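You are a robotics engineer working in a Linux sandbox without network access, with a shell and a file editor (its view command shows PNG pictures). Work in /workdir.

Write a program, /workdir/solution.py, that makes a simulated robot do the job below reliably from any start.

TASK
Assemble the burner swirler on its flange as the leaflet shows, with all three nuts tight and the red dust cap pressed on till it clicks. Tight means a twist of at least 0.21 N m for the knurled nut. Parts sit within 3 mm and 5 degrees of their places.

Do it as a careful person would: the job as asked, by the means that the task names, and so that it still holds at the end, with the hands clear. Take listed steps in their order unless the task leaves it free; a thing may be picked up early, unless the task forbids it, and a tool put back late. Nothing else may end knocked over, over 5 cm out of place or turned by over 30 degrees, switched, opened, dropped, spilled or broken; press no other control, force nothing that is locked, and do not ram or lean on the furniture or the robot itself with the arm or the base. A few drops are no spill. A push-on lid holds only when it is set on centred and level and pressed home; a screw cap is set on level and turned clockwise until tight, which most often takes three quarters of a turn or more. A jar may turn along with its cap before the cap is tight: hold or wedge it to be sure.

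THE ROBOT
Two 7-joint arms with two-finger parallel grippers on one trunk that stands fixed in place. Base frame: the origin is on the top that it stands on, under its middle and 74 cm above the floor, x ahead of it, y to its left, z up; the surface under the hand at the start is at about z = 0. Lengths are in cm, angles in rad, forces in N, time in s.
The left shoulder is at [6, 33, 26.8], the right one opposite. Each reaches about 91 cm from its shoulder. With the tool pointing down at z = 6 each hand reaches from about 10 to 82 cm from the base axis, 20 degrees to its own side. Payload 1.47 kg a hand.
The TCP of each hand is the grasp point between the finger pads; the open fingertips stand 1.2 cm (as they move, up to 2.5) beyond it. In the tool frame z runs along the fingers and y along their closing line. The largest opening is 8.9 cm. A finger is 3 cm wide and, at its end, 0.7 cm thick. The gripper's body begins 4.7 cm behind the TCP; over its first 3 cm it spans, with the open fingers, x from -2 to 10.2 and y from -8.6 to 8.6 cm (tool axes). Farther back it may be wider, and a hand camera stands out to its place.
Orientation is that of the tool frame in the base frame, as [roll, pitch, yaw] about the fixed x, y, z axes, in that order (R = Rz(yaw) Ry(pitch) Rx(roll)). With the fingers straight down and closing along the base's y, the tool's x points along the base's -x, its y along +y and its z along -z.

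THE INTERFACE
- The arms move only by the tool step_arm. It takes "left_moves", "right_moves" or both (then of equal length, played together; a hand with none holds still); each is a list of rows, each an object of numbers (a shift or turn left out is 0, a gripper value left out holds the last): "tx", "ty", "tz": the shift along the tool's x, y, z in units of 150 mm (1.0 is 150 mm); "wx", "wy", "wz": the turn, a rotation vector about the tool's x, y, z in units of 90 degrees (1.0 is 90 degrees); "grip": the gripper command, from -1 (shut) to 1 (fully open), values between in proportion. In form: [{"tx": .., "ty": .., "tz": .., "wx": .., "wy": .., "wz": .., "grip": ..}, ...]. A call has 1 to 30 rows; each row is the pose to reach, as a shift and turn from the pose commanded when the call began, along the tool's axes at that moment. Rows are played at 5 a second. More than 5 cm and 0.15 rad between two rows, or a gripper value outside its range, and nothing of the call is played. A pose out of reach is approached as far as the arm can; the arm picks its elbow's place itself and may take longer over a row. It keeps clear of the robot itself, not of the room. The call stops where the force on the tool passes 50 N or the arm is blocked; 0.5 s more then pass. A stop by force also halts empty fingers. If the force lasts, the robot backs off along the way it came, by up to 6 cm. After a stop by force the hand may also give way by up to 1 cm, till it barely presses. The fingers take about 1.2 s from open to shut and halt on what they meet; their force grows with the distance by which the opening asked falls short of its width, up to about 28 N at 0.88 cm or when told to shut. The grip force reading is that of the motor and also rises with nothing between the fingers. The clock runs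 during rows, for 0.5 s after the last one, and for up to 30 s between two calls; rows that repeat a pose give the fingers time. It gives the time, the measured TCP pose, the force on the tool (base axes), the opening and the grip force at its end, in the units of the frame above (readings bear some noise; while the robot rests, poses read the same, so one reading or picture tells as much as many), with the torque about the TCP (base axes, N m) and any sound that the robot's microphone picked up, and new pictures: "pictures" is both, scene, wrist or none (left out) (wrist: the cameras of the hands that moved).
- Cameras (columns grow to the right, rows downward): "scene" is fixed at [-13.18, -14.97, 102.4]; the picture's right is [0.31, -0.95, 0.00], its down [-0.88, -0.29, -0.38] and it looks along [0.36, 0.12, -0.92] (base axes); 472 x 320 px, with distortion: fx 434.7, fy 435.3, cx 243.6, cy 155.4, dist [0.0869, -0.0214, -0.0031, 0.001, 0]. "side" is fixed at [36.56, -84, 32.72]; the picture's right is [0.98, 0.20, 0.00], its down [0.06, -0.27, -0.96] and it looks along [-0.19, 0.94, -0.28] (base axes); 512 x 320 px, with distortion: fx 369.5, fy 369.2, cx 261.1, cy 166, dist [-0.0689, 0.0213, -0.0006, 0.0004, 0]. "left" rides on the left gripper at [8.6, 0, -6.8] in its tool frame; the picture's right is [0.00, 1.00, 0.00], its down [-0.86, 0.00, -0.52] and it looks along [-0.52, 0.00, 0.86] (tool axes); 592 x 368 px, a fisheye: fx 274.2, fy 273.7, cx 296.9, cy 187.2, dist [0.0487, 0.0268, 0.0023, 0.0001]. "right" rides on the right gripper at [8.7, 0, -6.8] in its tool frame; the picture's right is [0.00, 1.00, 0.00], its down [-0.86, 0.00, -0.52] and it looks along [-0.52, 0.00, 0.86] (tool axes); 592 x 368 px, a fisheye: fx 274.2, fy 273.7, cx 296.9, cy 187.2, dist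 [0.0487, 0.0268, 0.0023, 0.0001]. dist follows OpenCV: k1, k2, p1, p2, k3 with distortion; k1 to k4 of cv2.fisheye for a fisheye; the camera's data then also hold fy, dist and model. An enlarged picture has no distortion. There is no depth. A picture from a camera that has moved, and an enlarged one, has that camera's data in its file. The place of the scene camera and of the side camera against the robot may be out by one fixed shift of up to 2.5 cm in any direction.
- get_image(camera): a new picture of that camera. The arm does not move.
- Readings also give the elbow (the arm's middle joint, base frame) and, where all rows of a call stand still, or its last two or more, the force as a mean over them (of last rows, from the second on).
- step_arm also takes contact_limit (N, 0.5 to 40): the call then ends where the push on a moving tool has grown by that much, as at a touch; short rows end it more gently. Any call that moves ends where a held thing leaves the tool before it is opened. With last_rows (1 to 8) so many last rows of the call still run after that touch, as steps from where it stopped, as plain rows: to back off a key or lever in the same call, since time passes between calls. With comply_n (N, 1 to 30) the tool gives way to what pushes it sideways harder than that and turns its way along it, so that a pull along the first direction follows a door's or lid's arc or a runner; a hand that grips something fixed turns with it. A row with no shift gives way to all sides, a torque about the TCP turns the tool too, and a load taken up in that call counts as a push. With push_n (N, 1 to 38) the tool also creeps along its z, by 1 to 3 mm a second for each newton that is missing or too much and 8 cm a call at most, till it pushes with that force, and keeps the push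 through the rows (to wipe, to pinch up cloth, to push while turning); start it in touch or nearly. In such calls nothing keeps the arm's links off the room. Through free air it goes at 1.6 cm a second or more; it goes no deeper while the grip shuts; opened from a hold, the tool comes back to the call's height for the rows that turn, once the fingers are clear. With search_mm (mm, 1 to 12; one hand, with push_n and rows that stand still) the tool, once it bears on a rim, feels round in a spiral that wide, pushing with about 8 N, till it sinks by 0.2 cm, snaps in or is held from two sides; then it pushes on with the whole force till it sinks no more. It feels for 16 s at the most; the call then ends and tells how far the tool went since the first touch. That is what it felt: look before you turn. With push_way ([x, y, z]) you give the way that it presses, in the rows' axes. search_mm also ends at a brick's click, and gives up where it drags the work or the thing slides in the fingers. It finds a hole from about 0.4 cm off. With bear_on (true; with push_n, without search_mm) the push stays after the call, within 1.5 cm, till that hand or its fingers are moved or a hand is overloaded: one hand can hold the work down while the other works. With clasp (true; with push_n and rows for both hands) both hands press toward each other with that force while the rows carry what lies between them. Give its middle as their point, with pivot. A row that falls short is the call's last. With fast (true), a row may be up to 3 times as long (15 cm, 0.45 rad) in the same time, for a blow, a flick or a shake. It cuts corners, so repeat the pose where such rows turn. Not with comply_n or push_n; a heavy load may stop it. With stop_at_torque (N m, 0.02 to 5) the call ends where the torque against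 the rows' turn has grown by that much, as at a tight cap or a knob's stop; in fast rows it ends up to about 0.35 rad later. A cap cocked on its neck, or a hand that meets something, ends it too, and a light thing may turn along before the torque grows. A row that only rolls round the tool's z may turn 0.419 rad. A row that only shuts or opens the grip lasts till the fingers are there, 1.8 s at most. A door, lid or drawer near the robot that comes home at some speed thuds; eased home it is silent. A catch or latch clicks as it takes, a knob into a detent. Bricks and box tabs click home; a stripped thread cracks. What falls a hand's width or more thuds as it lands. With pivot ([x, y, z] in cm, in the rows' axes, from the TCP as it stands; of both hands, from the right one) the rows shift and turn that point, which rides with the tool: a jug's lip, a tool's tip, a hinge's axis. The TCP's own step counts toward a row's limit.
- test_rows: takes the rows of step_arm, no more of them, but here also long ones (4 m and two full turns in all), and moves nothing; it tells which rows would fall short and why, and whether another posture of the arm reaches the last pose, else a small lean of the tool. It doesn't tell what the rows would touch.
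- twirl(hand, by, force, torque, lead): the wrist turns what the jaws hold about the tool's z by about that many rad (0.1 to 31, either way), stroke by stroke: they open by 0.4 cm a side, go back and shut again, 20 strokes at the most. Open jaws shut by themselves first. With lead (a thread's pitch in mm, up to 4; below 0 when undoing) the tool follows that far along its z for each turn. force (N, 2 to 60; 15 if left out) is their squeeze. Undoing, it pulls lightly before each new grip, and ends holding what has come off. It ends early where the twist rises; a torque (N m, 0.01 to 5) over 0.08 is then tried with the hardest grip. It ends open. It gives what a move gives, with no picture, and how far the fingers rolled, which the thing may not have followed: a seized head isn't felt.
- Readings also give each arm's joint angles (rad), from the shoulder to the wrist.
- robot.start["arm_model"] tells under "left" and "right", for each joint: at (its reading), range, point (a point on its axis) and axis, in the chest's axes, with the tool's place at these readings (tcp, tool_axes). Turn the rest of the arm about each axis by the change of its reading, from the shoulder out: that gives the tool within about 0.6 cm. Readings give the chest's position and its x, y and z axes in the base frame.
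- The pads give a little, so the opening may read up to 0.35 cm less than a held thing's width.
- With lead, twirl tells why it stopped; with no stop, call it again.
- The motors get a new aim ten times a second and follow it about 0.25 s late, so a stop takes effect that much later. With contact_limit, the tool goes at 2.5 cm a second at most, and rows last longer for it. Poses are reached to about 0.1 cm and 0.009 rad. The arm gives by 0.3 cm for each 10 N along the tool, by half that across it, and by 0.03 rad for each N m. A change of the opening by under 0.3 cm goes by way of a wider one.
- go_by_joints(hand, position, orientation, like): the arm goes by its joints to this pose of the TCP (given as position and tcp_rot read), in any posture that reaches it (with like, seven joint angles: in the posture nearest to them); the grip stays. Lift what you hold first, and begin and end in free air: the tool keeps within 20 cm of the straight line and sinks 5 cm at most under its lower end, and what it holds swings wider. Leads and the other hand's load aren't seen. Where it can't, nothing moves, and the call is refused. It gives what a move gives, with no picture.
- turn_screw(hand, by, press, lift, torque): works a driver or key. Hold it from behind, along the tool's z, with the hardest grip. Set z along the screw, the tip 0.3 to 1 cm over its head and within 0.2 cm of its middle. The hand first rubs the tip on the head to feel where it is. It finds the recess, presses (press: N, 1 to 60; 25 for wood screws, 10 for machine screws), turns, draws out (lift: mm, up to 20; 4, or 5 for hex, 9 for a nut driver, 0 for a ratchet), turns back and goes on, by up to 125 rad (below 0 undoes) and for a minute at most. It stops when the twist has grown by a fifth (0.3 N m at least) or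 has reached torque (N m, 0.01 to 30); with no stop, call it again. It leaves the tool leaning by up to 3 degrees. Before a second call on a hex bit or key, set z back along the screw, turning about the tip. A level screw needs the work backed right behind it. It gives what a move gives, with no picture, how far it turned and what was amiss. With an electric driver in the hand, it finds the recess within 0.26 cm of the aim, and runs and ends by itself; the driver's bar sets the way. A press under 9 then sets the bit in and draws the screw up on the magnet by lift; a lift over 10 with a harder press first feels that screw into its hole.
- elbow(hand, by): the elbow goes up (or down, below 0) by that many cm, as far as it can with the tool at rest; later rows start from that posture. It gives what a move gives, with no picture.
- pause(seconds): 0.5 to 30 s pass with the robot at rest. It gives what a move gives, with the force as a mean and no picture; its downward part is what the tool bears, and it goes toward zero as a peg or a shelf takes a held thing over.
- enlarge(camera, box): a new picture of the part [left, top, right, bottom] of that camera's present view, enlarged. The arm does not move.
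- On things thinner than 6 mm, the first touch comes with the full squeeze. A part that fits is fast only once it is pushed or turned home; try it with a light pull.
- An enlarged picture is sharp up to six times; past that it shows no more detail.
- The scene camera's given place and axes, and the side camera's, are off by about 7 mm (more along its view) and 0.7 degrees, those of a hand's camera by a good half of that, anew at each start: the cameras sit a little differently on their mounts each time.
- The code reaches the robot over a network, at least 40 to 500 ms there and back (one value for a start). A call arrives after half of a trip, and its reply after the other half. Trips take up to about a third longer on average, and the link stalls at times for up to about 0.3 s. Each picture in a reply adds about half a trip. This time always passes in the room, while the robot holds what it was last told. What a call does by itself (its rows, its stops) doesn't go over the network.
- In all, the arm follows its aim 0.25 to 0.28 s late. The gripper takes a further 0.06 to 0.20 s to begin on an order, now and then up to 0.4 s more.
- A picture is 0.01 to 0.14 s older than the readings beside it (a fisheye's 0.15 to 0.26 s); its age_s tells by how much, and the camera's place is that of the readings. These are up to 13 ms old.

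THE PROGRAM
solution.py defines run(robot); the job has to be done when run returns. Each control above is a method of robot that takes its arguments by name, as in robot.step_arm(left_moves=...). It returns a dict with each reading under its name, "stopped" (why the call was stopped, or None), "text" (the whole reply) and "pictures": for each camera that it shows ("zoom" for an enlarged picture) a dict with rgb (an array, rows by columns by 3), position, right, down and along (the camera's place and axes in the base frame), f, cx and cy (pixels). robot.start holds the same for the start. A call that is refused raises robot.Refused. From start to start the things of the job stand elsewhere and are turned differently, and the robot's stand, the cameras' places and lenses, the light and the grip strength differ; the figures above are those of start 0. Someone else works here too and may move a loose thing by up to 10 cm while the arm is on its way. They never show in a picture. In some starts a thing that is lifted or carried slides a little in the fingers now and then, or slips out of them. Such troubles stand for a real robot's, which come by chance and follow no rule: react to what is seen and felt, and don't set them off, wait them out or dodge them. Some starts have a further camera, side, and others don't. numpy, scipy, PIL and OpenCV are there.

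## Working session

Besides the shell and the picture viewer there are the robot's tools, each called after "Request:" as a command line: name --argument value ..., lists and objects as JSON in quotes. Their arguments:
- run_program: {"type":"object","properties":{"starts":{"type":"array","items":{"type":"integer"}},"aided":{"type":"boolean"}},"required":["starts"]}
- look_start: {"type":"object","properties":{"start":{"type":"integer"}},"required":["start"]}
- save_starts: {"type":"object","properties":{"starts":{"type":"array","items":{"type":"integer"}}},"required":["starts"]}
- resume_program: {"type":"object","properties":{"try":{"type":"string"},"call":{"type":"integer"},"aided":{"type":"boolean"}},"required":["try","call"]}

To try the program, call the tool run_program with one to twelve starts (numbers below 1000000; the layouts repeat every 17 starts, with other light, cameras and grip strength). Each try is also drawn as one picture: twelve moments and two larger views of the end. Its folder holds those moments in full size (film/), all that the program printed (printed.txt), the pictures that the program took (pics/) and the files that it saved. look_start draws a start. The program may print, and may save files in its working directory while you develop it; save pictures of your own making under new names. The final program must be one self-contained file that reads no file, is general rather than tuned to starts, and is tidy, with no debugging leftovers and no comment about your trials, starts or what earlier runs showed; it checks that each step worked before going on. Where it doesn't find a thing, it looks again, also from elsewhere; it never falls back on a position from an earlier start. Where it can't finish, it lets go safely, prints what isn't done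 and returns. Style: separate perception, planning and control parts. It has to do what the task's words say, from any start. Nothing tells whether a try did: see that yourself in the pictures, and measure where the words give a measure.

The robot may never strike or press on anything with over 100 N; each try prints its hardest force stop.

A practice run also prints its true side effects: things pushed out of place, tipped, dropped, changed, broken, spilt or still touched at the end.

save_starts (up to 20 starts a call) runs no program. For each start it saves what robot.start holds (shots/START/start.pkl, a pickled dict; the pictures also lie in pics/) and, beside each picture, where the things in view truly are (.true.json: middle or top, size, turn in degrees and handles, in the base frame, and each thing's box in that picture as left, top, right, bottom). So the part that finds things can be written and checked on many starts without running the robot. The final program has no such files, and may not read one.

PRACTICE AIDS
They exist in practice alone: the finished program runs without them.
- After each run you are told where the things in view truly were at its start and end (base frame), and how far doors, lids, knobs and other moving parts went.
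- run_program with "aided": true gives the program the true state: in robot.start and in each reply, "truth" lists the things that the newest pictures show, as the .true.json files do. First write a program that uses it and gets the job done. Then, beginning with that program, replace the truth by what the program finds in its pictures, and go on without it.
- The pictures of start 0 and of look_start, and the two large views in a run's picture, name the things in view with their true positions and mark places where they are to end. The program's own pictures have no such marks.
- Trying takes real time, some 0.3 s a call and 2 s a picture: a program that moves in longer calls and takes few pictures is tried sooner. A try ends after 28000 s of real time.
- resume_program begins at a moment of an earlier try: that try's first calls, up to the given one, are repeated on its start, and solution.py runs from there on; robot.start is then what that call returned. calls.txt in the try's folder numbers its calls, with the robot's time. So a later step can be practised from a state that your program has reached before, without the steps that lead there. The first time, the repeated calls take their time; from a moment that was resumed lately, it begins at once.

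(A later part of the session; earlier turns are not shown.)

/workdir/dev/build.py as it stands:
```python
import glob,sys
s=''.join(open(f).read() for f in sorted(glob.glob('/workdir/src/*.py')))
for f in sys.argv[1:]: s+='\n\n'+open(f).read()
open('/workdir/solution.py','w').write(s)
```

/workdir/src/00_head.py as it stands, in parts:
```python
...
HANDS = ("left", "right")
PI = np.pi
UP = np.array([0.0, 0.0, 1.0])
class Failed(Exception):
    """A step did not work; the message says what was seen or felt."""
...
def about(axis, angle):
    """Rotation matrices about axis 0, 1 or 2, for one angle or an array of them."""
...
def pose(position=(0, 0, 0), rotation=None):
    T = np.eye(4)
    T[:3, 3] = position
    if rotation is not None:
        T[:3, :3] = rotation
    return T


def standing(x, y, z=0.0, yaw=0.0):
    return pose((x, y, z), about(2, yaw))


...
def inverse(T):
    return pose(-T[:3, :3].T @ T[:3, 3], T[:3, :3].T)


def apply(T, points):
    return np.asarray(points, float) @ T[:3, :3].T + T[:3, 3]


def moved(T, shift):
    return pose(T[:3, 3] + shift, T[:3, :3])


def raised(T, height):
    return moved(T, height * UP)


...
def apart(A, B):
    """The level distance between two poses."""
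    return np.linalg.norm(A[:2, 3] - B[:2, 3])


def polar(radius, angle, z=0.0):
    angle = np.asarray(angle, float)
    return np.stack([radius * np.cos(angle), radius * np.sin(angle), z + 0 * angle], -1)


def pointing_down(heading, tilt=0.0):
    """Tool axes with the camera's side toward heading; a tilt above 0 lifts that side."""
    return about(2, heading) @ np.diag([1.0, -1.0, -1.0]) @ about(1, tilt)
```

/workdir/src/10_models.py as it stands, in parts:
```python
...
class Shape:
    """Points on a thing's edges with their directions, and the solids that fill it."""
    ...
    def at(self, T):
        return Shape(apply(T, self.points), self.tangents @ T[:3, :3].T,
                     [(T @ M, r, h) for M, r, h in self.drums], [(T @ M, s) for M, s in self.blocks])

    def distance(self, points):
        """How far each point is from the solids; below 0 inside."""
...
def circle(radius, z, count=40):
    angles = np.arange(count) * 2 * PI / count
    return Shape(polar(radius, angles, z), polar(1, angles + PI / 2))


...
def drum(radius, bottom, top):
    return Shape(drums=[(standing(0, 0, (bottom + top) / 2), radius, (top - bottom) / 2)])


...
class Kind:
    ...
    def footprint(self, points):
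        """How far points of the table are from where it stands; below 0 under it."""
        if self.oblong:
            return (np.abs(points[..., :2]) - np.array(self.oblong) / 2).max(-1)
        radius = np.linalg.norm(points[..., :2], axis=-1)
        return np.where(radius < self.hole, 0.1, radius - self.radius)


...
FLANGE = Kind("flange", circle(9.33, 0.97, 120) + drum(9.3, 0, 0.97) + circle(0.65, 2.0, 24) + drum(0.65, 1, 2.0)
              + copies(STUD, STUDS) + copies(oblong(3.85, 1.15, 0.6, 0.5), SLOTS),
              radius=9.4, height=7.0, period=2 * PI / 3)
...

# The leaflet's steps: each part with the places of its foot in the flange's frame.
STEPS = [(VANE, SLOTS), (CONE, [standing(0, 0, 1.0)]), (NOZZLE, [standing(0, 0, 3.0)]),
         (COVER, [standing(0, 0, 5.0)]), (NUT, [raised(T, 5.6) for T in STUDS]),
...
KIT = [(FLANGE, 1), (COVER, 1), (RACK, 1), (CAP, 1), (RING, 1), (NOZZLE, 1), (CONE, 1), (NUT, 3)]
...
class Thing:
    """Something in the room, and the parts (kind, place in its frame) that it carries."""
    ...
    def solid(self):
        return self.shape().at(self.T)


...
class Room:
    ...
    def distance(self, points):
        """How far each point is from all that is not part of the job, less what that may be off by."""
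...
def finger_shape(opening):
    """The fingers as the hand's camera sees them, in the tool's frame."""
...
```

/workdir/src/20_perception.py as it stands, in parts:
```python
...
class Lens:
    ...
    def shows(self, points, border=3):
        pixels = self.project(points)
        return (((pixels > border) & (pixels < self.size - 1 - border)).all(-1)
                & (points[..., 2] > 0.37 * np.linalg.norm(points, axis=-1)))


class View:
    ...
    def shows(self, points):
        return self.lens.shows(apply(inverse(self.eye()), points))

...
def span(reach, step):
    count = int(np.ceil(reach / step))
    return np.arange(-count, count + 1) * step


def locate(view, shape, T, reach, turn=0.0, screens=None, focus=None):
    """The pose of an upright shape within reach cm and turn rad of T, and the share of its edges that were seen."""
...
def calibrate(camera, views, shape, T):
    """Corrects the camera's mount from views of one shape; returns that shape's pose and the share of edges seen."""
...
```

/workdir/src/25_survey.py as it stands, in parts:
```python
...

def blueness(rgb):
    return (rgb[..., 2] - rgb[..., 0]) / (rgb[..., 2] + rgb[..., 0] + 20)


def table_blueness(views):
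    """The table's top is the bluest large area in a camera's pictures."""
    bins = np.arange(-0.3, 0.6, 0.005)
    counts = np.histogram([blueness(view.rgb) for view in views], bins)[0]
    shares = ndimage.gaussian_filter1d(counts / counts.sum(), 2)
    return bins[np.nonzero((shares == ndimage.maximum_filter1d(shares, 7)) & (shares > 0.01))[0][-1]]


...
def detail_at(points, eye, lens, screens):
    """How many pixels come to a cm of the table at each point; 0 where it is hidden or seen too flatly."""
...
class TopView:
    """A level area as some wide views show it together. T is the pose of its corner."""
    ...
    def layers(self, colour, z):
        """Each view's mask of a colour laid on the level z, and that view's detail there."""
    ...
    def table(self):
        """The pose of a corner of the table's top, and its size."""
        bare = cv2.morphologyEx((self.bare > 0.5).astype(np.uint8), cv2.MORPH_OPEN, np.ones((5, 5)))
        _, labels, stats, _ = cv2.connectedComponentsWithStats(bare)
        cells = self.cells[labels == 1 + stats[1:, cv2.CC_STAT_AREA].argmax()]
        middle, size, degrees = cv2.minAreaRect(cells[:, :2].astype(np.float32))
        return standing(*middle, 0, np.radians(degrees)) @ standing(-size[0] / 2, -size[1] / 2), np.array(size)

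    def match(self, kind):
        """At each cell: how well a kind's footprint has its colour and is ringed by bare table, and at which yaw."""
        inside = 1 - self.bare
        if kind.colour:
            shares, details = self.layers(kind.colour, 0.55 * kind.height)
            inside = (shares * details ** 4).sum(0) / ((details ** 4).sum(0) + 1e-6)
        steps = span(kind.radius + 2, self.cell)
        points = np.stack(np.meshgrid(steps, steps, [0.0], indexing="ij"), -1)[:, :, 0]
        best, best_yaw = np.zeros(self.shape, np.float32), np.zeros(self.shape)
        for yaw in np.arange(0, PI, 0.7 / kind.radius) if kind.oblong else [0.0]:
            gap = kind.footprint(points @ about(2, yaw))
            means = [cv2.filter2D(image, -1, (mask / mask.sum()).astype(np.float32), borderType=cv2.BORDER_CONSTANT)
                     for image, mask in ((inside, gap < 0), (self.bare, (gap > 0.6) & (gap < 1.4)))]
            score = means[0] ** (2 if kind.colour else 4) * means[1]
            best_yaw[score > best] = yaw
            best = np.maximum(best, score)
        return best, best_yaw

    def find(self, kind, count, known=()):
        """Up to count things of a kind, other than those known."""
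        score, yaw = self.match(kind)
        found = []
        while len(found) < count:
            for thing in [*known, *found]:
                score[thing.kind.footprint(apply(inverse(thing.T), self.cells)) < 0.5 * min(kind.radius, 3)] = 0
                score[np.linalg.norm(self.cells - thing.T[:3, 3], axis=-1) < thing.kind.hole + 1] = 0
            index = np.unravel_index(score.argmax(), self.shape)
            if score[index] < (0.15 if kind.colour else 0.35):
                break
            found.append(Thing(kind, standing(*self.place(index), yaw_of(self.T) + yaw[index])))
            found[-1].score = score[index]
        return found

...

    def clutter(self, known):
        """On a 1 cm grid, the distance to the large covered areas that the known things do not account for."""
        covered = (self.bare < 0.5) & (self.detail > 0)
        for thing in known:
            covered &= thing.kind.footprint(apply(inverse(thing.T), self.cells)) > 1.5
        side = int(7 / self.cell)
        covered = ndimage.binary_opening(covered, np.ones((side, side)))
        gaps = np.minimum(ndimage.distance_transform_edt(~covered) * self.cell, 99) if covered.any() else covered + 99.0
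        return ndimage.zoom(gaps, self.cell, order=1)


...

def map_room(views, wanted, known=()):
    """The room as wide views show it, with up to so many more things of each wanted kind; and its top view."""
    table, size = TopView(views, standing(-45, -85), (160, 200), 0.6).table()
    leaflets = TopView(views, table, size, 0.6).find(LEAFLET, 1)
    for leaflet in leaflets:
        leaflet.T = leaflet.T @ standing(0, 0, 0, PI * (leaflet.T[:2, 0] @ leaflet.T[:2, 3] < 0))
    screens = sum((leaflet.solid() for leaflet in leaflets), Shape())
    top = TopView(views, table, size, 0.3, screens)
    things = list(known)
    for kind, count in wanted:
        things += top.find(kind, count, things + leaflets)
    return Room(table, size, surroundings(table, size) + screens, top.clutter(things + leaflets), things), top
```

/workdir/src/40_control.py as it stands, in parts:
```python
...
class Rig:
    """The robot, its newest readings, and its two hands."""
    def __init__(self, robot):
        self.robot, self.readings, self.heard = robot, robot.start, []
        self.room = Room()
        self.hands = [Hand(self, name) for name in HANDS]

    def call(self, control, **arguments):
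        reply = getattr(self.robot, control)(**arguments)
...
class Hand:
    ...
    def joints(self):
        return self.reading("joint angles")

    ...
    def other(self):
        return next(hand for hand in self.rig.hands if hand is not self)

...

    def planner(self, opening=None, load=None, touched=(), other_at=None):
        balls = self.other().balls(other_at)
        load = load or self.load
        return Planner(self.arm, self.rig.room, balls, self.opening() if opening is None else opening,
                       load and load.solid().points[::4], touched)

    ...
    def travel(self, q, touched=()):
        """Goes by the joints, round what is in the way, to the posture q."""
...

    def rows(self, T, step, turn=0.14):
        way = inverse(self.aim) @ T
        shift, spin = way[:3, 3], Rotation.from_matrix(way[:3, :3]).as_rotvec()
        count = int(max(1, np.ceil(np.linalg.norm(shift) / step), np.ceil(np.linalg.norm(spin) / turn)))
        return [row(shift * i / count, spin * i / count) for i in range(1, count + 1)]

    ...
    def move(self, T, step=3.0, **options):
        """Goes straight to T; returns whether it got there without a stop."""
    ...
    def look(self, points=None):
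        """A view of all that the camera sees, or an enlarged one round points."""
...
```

```bash
cd /workdir && python3 - <<'E'
s=open('src/25_survey.py').read()
a=s.index('    def match(self, kind):'); b=s.index('    def find(self')
s=s[:a]+'''    def match(self, kind):
        """At each cell: how well a kind's footprint is covered, has its colour and is ringed by bare table; at which yaw."""
        def mean(image, mask):
            return cv2.filter2D(image, -1, (mask / mask.sum()).astype(np.float32), borderType=cv2.BORDER_CONSTANT)

        steps = span(kind.radius + 2, self.cell)
        points = np.stack(np.meshgrid(steps, steps, [0.0], indexing="ij"), -1)[:, :, 0]
        best, best_yaw = np.zeros(self.shape, np.float32), np.zeros(self.shape)
        for yaw in np.arange(0, PI, 0.7 / kind.radius) if kind.oblong else [0.0]:
            gap = kind.footprint(points @ about(2, yaw))
            covered, ringed = mean(1 - self.bare, gap < 0), mean(self.bare, (gap > 0.6) & (gap < 1.4))
            score = covered ** 4 * ringed
            if kind.colour:
                shares, details = self.layers(kind.colour, 0.55 * kind.height)
                share = (shares * details ** 4).sum(0) / ((details ** 4).sum(0) + 1e-6)
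                score = mean(share, gap < 0) ** 2 * np.minimum(2.5 * covered, 1) * np.clip(2.5 * ringed - 1.3, 0, 1)
            best_yaw[score > best] = yaw
            best = np.maximum(best, score)
        return best, best_yaw

'''+s[b:]
s=s.replace('''def map_room(views, wanted, known=()):
    """The room as wide views show it, with up to so many more things of each wanted kind; and its top view."""''','''def map_room(views, feet, wanted, known=()):
    """The room as wide views show it, with up to so many more things of each wanted kind; and its top view.

    feet: where the robot itself stands on the table."""''')
s=s.replace("things += top.find(kind, count, things + leaflets)","things += top.find(kind, count, things + leaflets + feet)")
s=s.replace("top.clutter(things + leaflets), things)","top.clutter(things + leaflets + feet), things)")
open('src/25_survey.py','w').write(s)

s=open('src/10_models.py').read()
s=s.replace('''
# The leaflet's steps''','''ARM_FOOT = Kind("arm's foot", drum(6.0, 0, 32), radius=6.3, height=32)
POLE_FOOT = Kind("pole's foot", drum(5.0, 0, 13), radius=5.0, height=13)

# The leaflet's steps''')
open('src/10_models.py','w').write(s)

s=open('src/40_control.py').read()
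s=s.replace('''        self.hands = [Hand(self, name) for name in HANDS]
''','''        self.hands = [Hand(self, name) for name in HANDS]
        self.feet = [Thing(POLE_FOOT, pose())] + [Thing(ARM_FOOT, standing(*h.arm.shoulder[:2])) for h in self.hands]
''')
open('src/40_control.py','w').write(s)

s=open('src/30_planning.py').read()
s+='''

def cheapest(options):
    return min((option for option in options if option), key=lambda option: option.cost, default=None)


def plan_rest(planner, near, flange):
    """A posture in which an arm waits, drawn in and away from the flange."""
    foot = planner.arm.shoulder * [1, 1, 0]
    toward = np.arctan2(*(flange.T[:3, 3] - foot)[1::-1])
    options = []
    for turn in np.radians(np.arange(-120, 121, 15)):
        for heading in toward + turn + np.array([0, PI / 2, -PI / 2]):
            option = planner.reach([pose(foot + polar(23, toward + turn, 36), pointing_down(heading))], near)
            if option:
                option.cost += abs(turn) - 0.15 * min(apart(option.T, flange.T), 38) - 0.05 * min(abs(option.T[1, 3]), 35)
                options.append(option)
    return cheapest(options)


def rank_viewpoints(camera, arm, points, lacking, screens):
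    """Tool poses, best first, with how much detail each would add at points of the table that lack it."""
    ranked = []
    for radius in (22, 36, 50):
        for azimuth in np.arange(-5, 6) * PI / 7:
            for heading in azimuth + np.radians([-135, -45, 45, 135]):
                T = pose(arm.shoulder * [1, 1, 0] + polar(radius, azimuth, 32), pointing_down(heading))
                eye = T @ camera.mount
                shown = camera.lens.shows(apply(inverse(eye), points), border=12)
                detail = detail_at(points[shown], eye[:3, 3], camera.lens, screens + finger_shape(8.9).at(T))
                ranked.append((np.clip(detail - (ENOUGH_DETAIL - lacking[shown]), 0, lacking[shown]).sum(), T))
    return sorted(ranked, key=lambda entry: -entry[0])
'''
open('src/30_planning.py','w').write(s)
s=open('src/25_survey.py').read()
s=s.replace('''def blueness(rgb):''','''ENOUGH_DETAIL = 5.0     # pixels per cm


def blueness(rgb):''',1)
s=s.replace('''    def clutter(self, known):''','''    def wanting(self, screens):
        """Points of the table, 3 cm apart, that no view shows well enough, and how much detail they lack."""
        step = int(3 / self.cell)
        points, detail = self.cells[::step, ::step], self.detail[::step, ::step]
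        wanted = (detail < ENOUGH_DETAIL) & (screens.distance(points) > 1.5)
        return points[wanted], ENOUGH_DETAIL - detail[wanted]

    def clutter(self, known):''')
open('src/25_survey.py','w').write(s)
E
cat > src/50_survey_moves.py <<'E'


# ======================================================================
# Control: looking round
# ======================================================================

# Places close to the robot and high over the table from which each hand looks first, and its turns there.
LOOKOUTS = {"right": ((18, -14, 36), (135, 45, -45, -135)), "left": ((30, 30, 36), (-135, -45, 45, 135))}


def draw_in(hand):
    """Lifts the hand and brings it toward its shoulder, which is safe before anything is known of the room."""
    foot = hand.arm.shoulder * [1, 1, 0]
    out = (hand.aim[:3, 3] - foot) * [1, 1, 0]
    hand.move(raised(hand.aim, 36 - hand.aim[2, 3]), 4.5)
    hand.move(moved(hand.aim, -out * max(0, 1 - 30 / np.linalg.norm(out))), 4.5)


def circle_round(hand, position, turns, points=None):
    """Views from one place, with the camera turned by each of turns (degrees) from the way the arm reaches."""
    azimuth = np.arctan2(*(position - hand.arm.shoulder)[1::-1])
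    return [hand.look(points) for turn in turns if hand.visit(pose(position, pointing_down(azimuth + np.radians(turn))))]


def look_round(rig):
    views = []
    for hand in rig.hands[::-1]:
        own = circle_round(hand, np.array(LOOKOUTS[hand.name][0], float), LOOKOUTS[hand.name][1])
        hand.camera.blue = table_blueness(own)
        views += own
    return views


def calibrate_hand(hand, flange):
    """Finds how the hand's camera sits on its mount, from views of the flange."""
    hand.other().retire()
    frame = apply(flange.T, (circle(10.4, 0) + circle(9.2, 7)).points)
    views = circle_round(hand, flange.T[:3, 3] + 30 * UP, (-120, 0, 120), frame)
    views += circle_round(hand, flange.T[:3, 3] + 16 * UP, (135, 45, -45, -135), frame)
    if len(views) < 3:
        raise Failed(f"the {hand.name} hand cannot look at the flange from enough sides")
    for reach in (1.5, 0.3):
        fits = [locate(view, FLANGE.shape, flange.T, reach, PI / 3) for view in views[:3]]
        flange.T, quality = calibrate(hand.camera, views, FLANGE.shape, max(fits, key=lambda fit: fit[1])[0])
    if quality < 0.7:
        raise Failed(f"the {hand.name} camera does not show the flange clearly")


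def look_further(rig, views, top, count):
    """Adds up to count views of those parts of the table that the views so far show poorly."""
    room = rig.room
    screens = sum((foot.solid() for foot in rig.feet), room.fixtures)
    for _ in range(count):
        points, lacking = top.wanting(room.fixtures + sum((foot.solid() for foot in rig.feet), Shape()))
        ranked = [(gain, T, hand) for hand in rig.hands
                  for gain, T in rank_viewpoints(hand.camera, hand.arm, points, lacking, screens) if gain > 25]
        for gain, T, hand in sorted(ranked, key=lambda entry: -entry[0]):
            if hand.planner(other_at=hand.other().rest).reach([T], hand.joints()):
                hand.other().retire()
                if hand.visit(T):
                    print("gain", gain, hand.name, T[:3, 3])
                    views.append(hand.look())
                    break
        else:
            return
        top = TopView(views, room.table, room.size, 0.6, room.fixtures)


def survey(rig):
    """Maps the room, calibrates both cameras and finds the things of the job."""
    for hand in rig.hands:
        draw_in(hand)
    views = look_round(rig)
    rig.room, top = map_room(views, rig.feet, KIT[:1])
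    if not rig.room.things:
        raise Failed("the flange was not found")
    flange = rig.room.things[0]
    for hand in rig.hands:
        hand.rest = plan_rest(hand.planner(alone=True), hand.joints(), flange).q
    for hand in rig.hands:
        calibrate_hand(hand, flange)
    rig.room, top = map_room(views, rig.feet, KIT[1:], [flange])
    look_further(rig, views, top, 5)
    rig.room, top = map_room(views, rig.feet, KIT[1:], [flange])
E
python3 - <<'E'
s=open('/workdir/src/40_control.py').read()
s=s.replace('''    def planner(self, opening=None, load=None, touched=(), other_at=None):
        balls = self.other().balls(other_at)
''','''    def planner(self, opening=None, load=None, touched=(), other_at=None, alone=False):
        balls = self.other().arm.column if alone else self.other().balls(other_at)
''')
s=s.replace('''    def rows(self, T, step''','''    def visit(self, T):
        """Travels to a pose if it can be reached; returns whether it can."""
        option = self.planner().reach([T], self.joints())
        if option:
            self.travel(option.q)
        return bool(option)

    def retire(self):
        if np.abs(self.joints() - self.rest).max() > 0.2:
            self.travel(self.rest)

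    def rows(self, T, step''')
open('/workdir/src/40_control.py','w').write(s)
E
cat > dev/f_cal.py <<'E'
def run(robot):
    import pickle,time,traceback
    rig=Rig(robot); L,R=rig.hands; log=[]; truth={}
    call=rig.call
    def spy(control,**a):
        r=call(control,**a)
        for t in r.get('truth') or []: truth[(t['name'],round(t['centre'][0]),round(t['centre'][1]))]=t
        if control in('get_image','enlarge'):
            log.append(dict(tag='cal' if control=='enlarge' else 's1' if len(log)<8 else 's2',hand=a['camera'],pic=list(r['pictures'].values())[0],readings={k:v for k,v in rig.readings.items() if k not in('pictures','truth')}))
        return r
    rig.call=spy
    try:
        survey(rig)
        print([(t.kind.name,t.T[:2,3].round(1).tolist()) for t in rig.room.things])
    except Exception as e: traceback.print_exc(); print('FAILED',e)
    finally:
        pickle.dump(dict(start=robot.start,log=log,truth=list(truth.values())),open('survey.pkl','wb'))
        print('cpu',time.process_time(),'clock',rig.readings['clock'])
E
python3 dev/build.py dev/f_cal.py && python3 -c "import solution"
```

```text
(no output)
```

Request:
run_program --starts '[16,19]' --aided true

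```text
start 16: the program ran to its end; ended at 182 s after 95 calls; force stops 0; side effects: none; picture: runs/020_start16/film.png
truly, at the start (base frame, cm): burner flange middle [25.3, 10.5, 3.5], turned -129.0 degrees; swirl vane middle [48.2, 30.5, 3.2], turned -45.0 degrees; swirl vane middle [45.7, 28.0, 3.2], turned -45.0 degrees; swirl vane middle [43.1, 25.5, 3.2], turned -45.0 degrees; swirl vane middle [40.6, 22.9, 3.2], turned -45.0 degrees; swirl vane middle [38.0, 20.4, 3.2], turned -45.0 degrees; swirl vane middle [43.1, 33.1, 3.2], turned -45.0 degrees; swirl vane middle [40.6, 30.5, 3.2], turned -45.0 degrees; swirl vane middle [38.0, 28.0, 3.2], turned -45.0 degrees; swirl vane middle [35.5, 25.5, 3.2], turned -45.0 degrees; hub cone middle [44.6, 13.4, 1.6], turned -75.0 degrees; fuel nozzle middle [23.0, 29.6, 1.6], turned -157.0 degrees; outlet cover middle [14.4, -15.3, 2.0], turned -23.0 degrees; copper seal ring middle [51.4, 51.8, 0.5], turned -130.0 degrees; knurled nut middle [-8.3, 3.1, 0.8], turned -93.0 degrees; knurled nut middle [-5.3, -14.9, 0.8], turned 5.0 degrees
truly, at the end (base frame, cm): burner flange middle [25.3, 10.5, 3.5], turned -129.0 degrees; swirl vane middle [48.2, 30.5, 3.2], turned -45.0 degrees; swirl vane middle [45.7, 28.0, 3.2], turned -45.0 degrees; swirl vane middle [43.1, 25.5, 3.2], turned -45.0 degrees; swirl vane middle [40.6, 22.9, 3.2], turned -45.0 degrees; swirl vane middle [38.0, 20.4, 3.2], turned -45.0 degrees; swirl vane middle [43.1, 33.1, 3.2], turned -45.0 degrees; swirl vane middle [40.6, 30.5, 3.2], turned -45.0 degrees; swirl vane middle [38.0, 28.0, 3.2], turned -45.0 degrees; swirl vane middle [35.5, 25.5, 3.2], turned -45.0 degrees; hub cone middle [44.6, 13.4,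 1.6], turned -75.0 degrees; fuel nozzle middle [23.0, 29.6, 1.6], turned -157.0 degrees; outlet cover middle [14.4, -15.3, 2.0], turned -23.0 degrees; copper seal ring middle [51.4, 51.8, 0.5], turned -130.0 degrees; knurled nut middle [-8.3, 3.1, 0.8], turned -93.0 degrees; knurled nut middle [-5.3, -14.9, 0.8], turned 5.0 degrees
gain 228.13000870001417 left [55.99 33.01 32.  ]
gain 226.7675540104756 left [-25.18449009  -6.08157412  32.        ]
gain 110.58571306716019 right [  1.09453945 -54.43841407  32.        ]
gain 69.14400623196858 right [ 27.99 -32.99  32.  ]
gain 54.2175886135918 left [55.99 33.01 32.  ]
[('flange', [25.3, 10.5]), ('cover', [13.7, -16.5]), ('vane holder', [41.3, 27.2]), ('dust cap', [-9.2, -22.5]), ('copper ring', [51.5, 51.8]), ('nozzle', [23.1, 29.7]), ('hub cone', [44.3, 13.2]), ('nut', [5.1, 18.9]), ('nut', [-5.6, -15.0]), ('nut', [-7.9, 3.0])]
cpu 28.192656366 clock 181.2

start 19: the program ran to its end; ended at 154 s after 90 calls; force stops 0; side effects: none; picture: runs/020_start19/film.png
truly, at the start (base frame, cm): burner flange middle [31.0, 19.7, 3.5], turned 177.0 degrees; swirl vane middle [25.8, 49.0, 3.2], turned 17.0 degrees; swirl vane middle [26.8, 45.5, 3.2], turned 17.0 degrees; swirl vane middle [27.9, 42.1, 3.2], turned 17.0 degrees; swirl vane middle [28.9, 38.6, 3.2], turned 17.0 degrees; swirl vane middle [30.0, 35.2, 3.2], turned 17.0 degrees; swirl vane middle [21.1, 45.7, 3.2], turned 17.0 degrees; swirl vane middle [22.2, 42.2, 3.2], turned 17.0 degrees; swirl vane middle [23.2, 38.8, 3.2], turned 17.0 degrees; swirl vane middle [24.3, 35.4, 3.2], turned 17.0 degrees; hub cone middle [4.7, 45.3, 1.6], turned 145.0 degrees; fuel nozzle middle [20.6, 77.4, 1.6], turned 156.0 degrees; outlet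 cover middle [22.5, -1.5, 2.0], turned -12.0 degrees; copper seal ring middle [31.0, 62.3, 0.5], turned -150.0 degrees; knurled nut middle [9.8, 24.9, 0.8], turned -155.0 degrees; knurled nut middle [41.3, 4.3, 0.8], turned 57.0 degrees
truly, at the end (base frame, cm): burner flange middle [31.0, 19.7, 3.5], turned 177.0 degrees; swirl vane middle [25.8, 49.0, 3.2], turned 17.0 degrees; swirl vane middle [26.8, 45.5, 3.2], turned 17.0 degrees; swirl vane middle [27.9, 42.1, 3.2], turned 17.0 degrees; swirl vane middle [28.9, 38.6, 3.2], turned 17.0 degrees; swirl vane middle [30.0, 35.2, 3.2], turned 17.0 degrees; swirl vane middle [21.1, 45.7, 3.2], turned 17.0 degrees; swirl vane middle [22.2, 42.2, 3.2], turned 17.0 degrees; swirl vane middle [23.2, 38.8, 3.2], turned 17.0 degrees; swirl vane middle [24.3, 35.4, 3.2], turned 17.0 degrees; hub cone middle [4.7, 45.3, 1.6], turned 145.0 degrees; fuel nozzle middle [20.6, 77.4, 1.6], turned 156.0 degrees; outlet cover middle [22.5, -1.5, 2.0], turned -12.0 degrees; copper seal ring middle [31.0, 62.3, 0.5], turned -150.0 degrees; knurled nut middle [9.8, 24.9, 0.8], turned -155.0 degrees; knurled nut middle [41.3, 4.3, 0.8], turned 57.0 degrees
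gain 280.7881925328915 left [28.44563287 61.16593337 32.        ]
gain 251.78609969902982 right [ 56.   -32.98  32.  ]
gain 102.45420101828408 right [ 51.0484434  -11.28581304  32.        ]
gain 83.86645592633768 left [51.0484434  54.71418696 32.        ]
gain 64.5598486084276 left [-7.71677564 50.22029261 32.        ]
[('flange', [31.0, 19.7]), ('cover', [22.2, -2.5]), ('vane holder', [25.2, 41.6]), ('dust cap', [39.6, -25.3]), ('copper ring', [31.2, 62.3]), ('nozzle', [20.7, 77.6]), ('hub cone', [4.8, 45.2]), ('nut', [13.8, -17.8]), ('nut', [9.6, 24.8]), ('nut', [41.4, 4.4])]
cpu 25.739753416 clock 154.0
```

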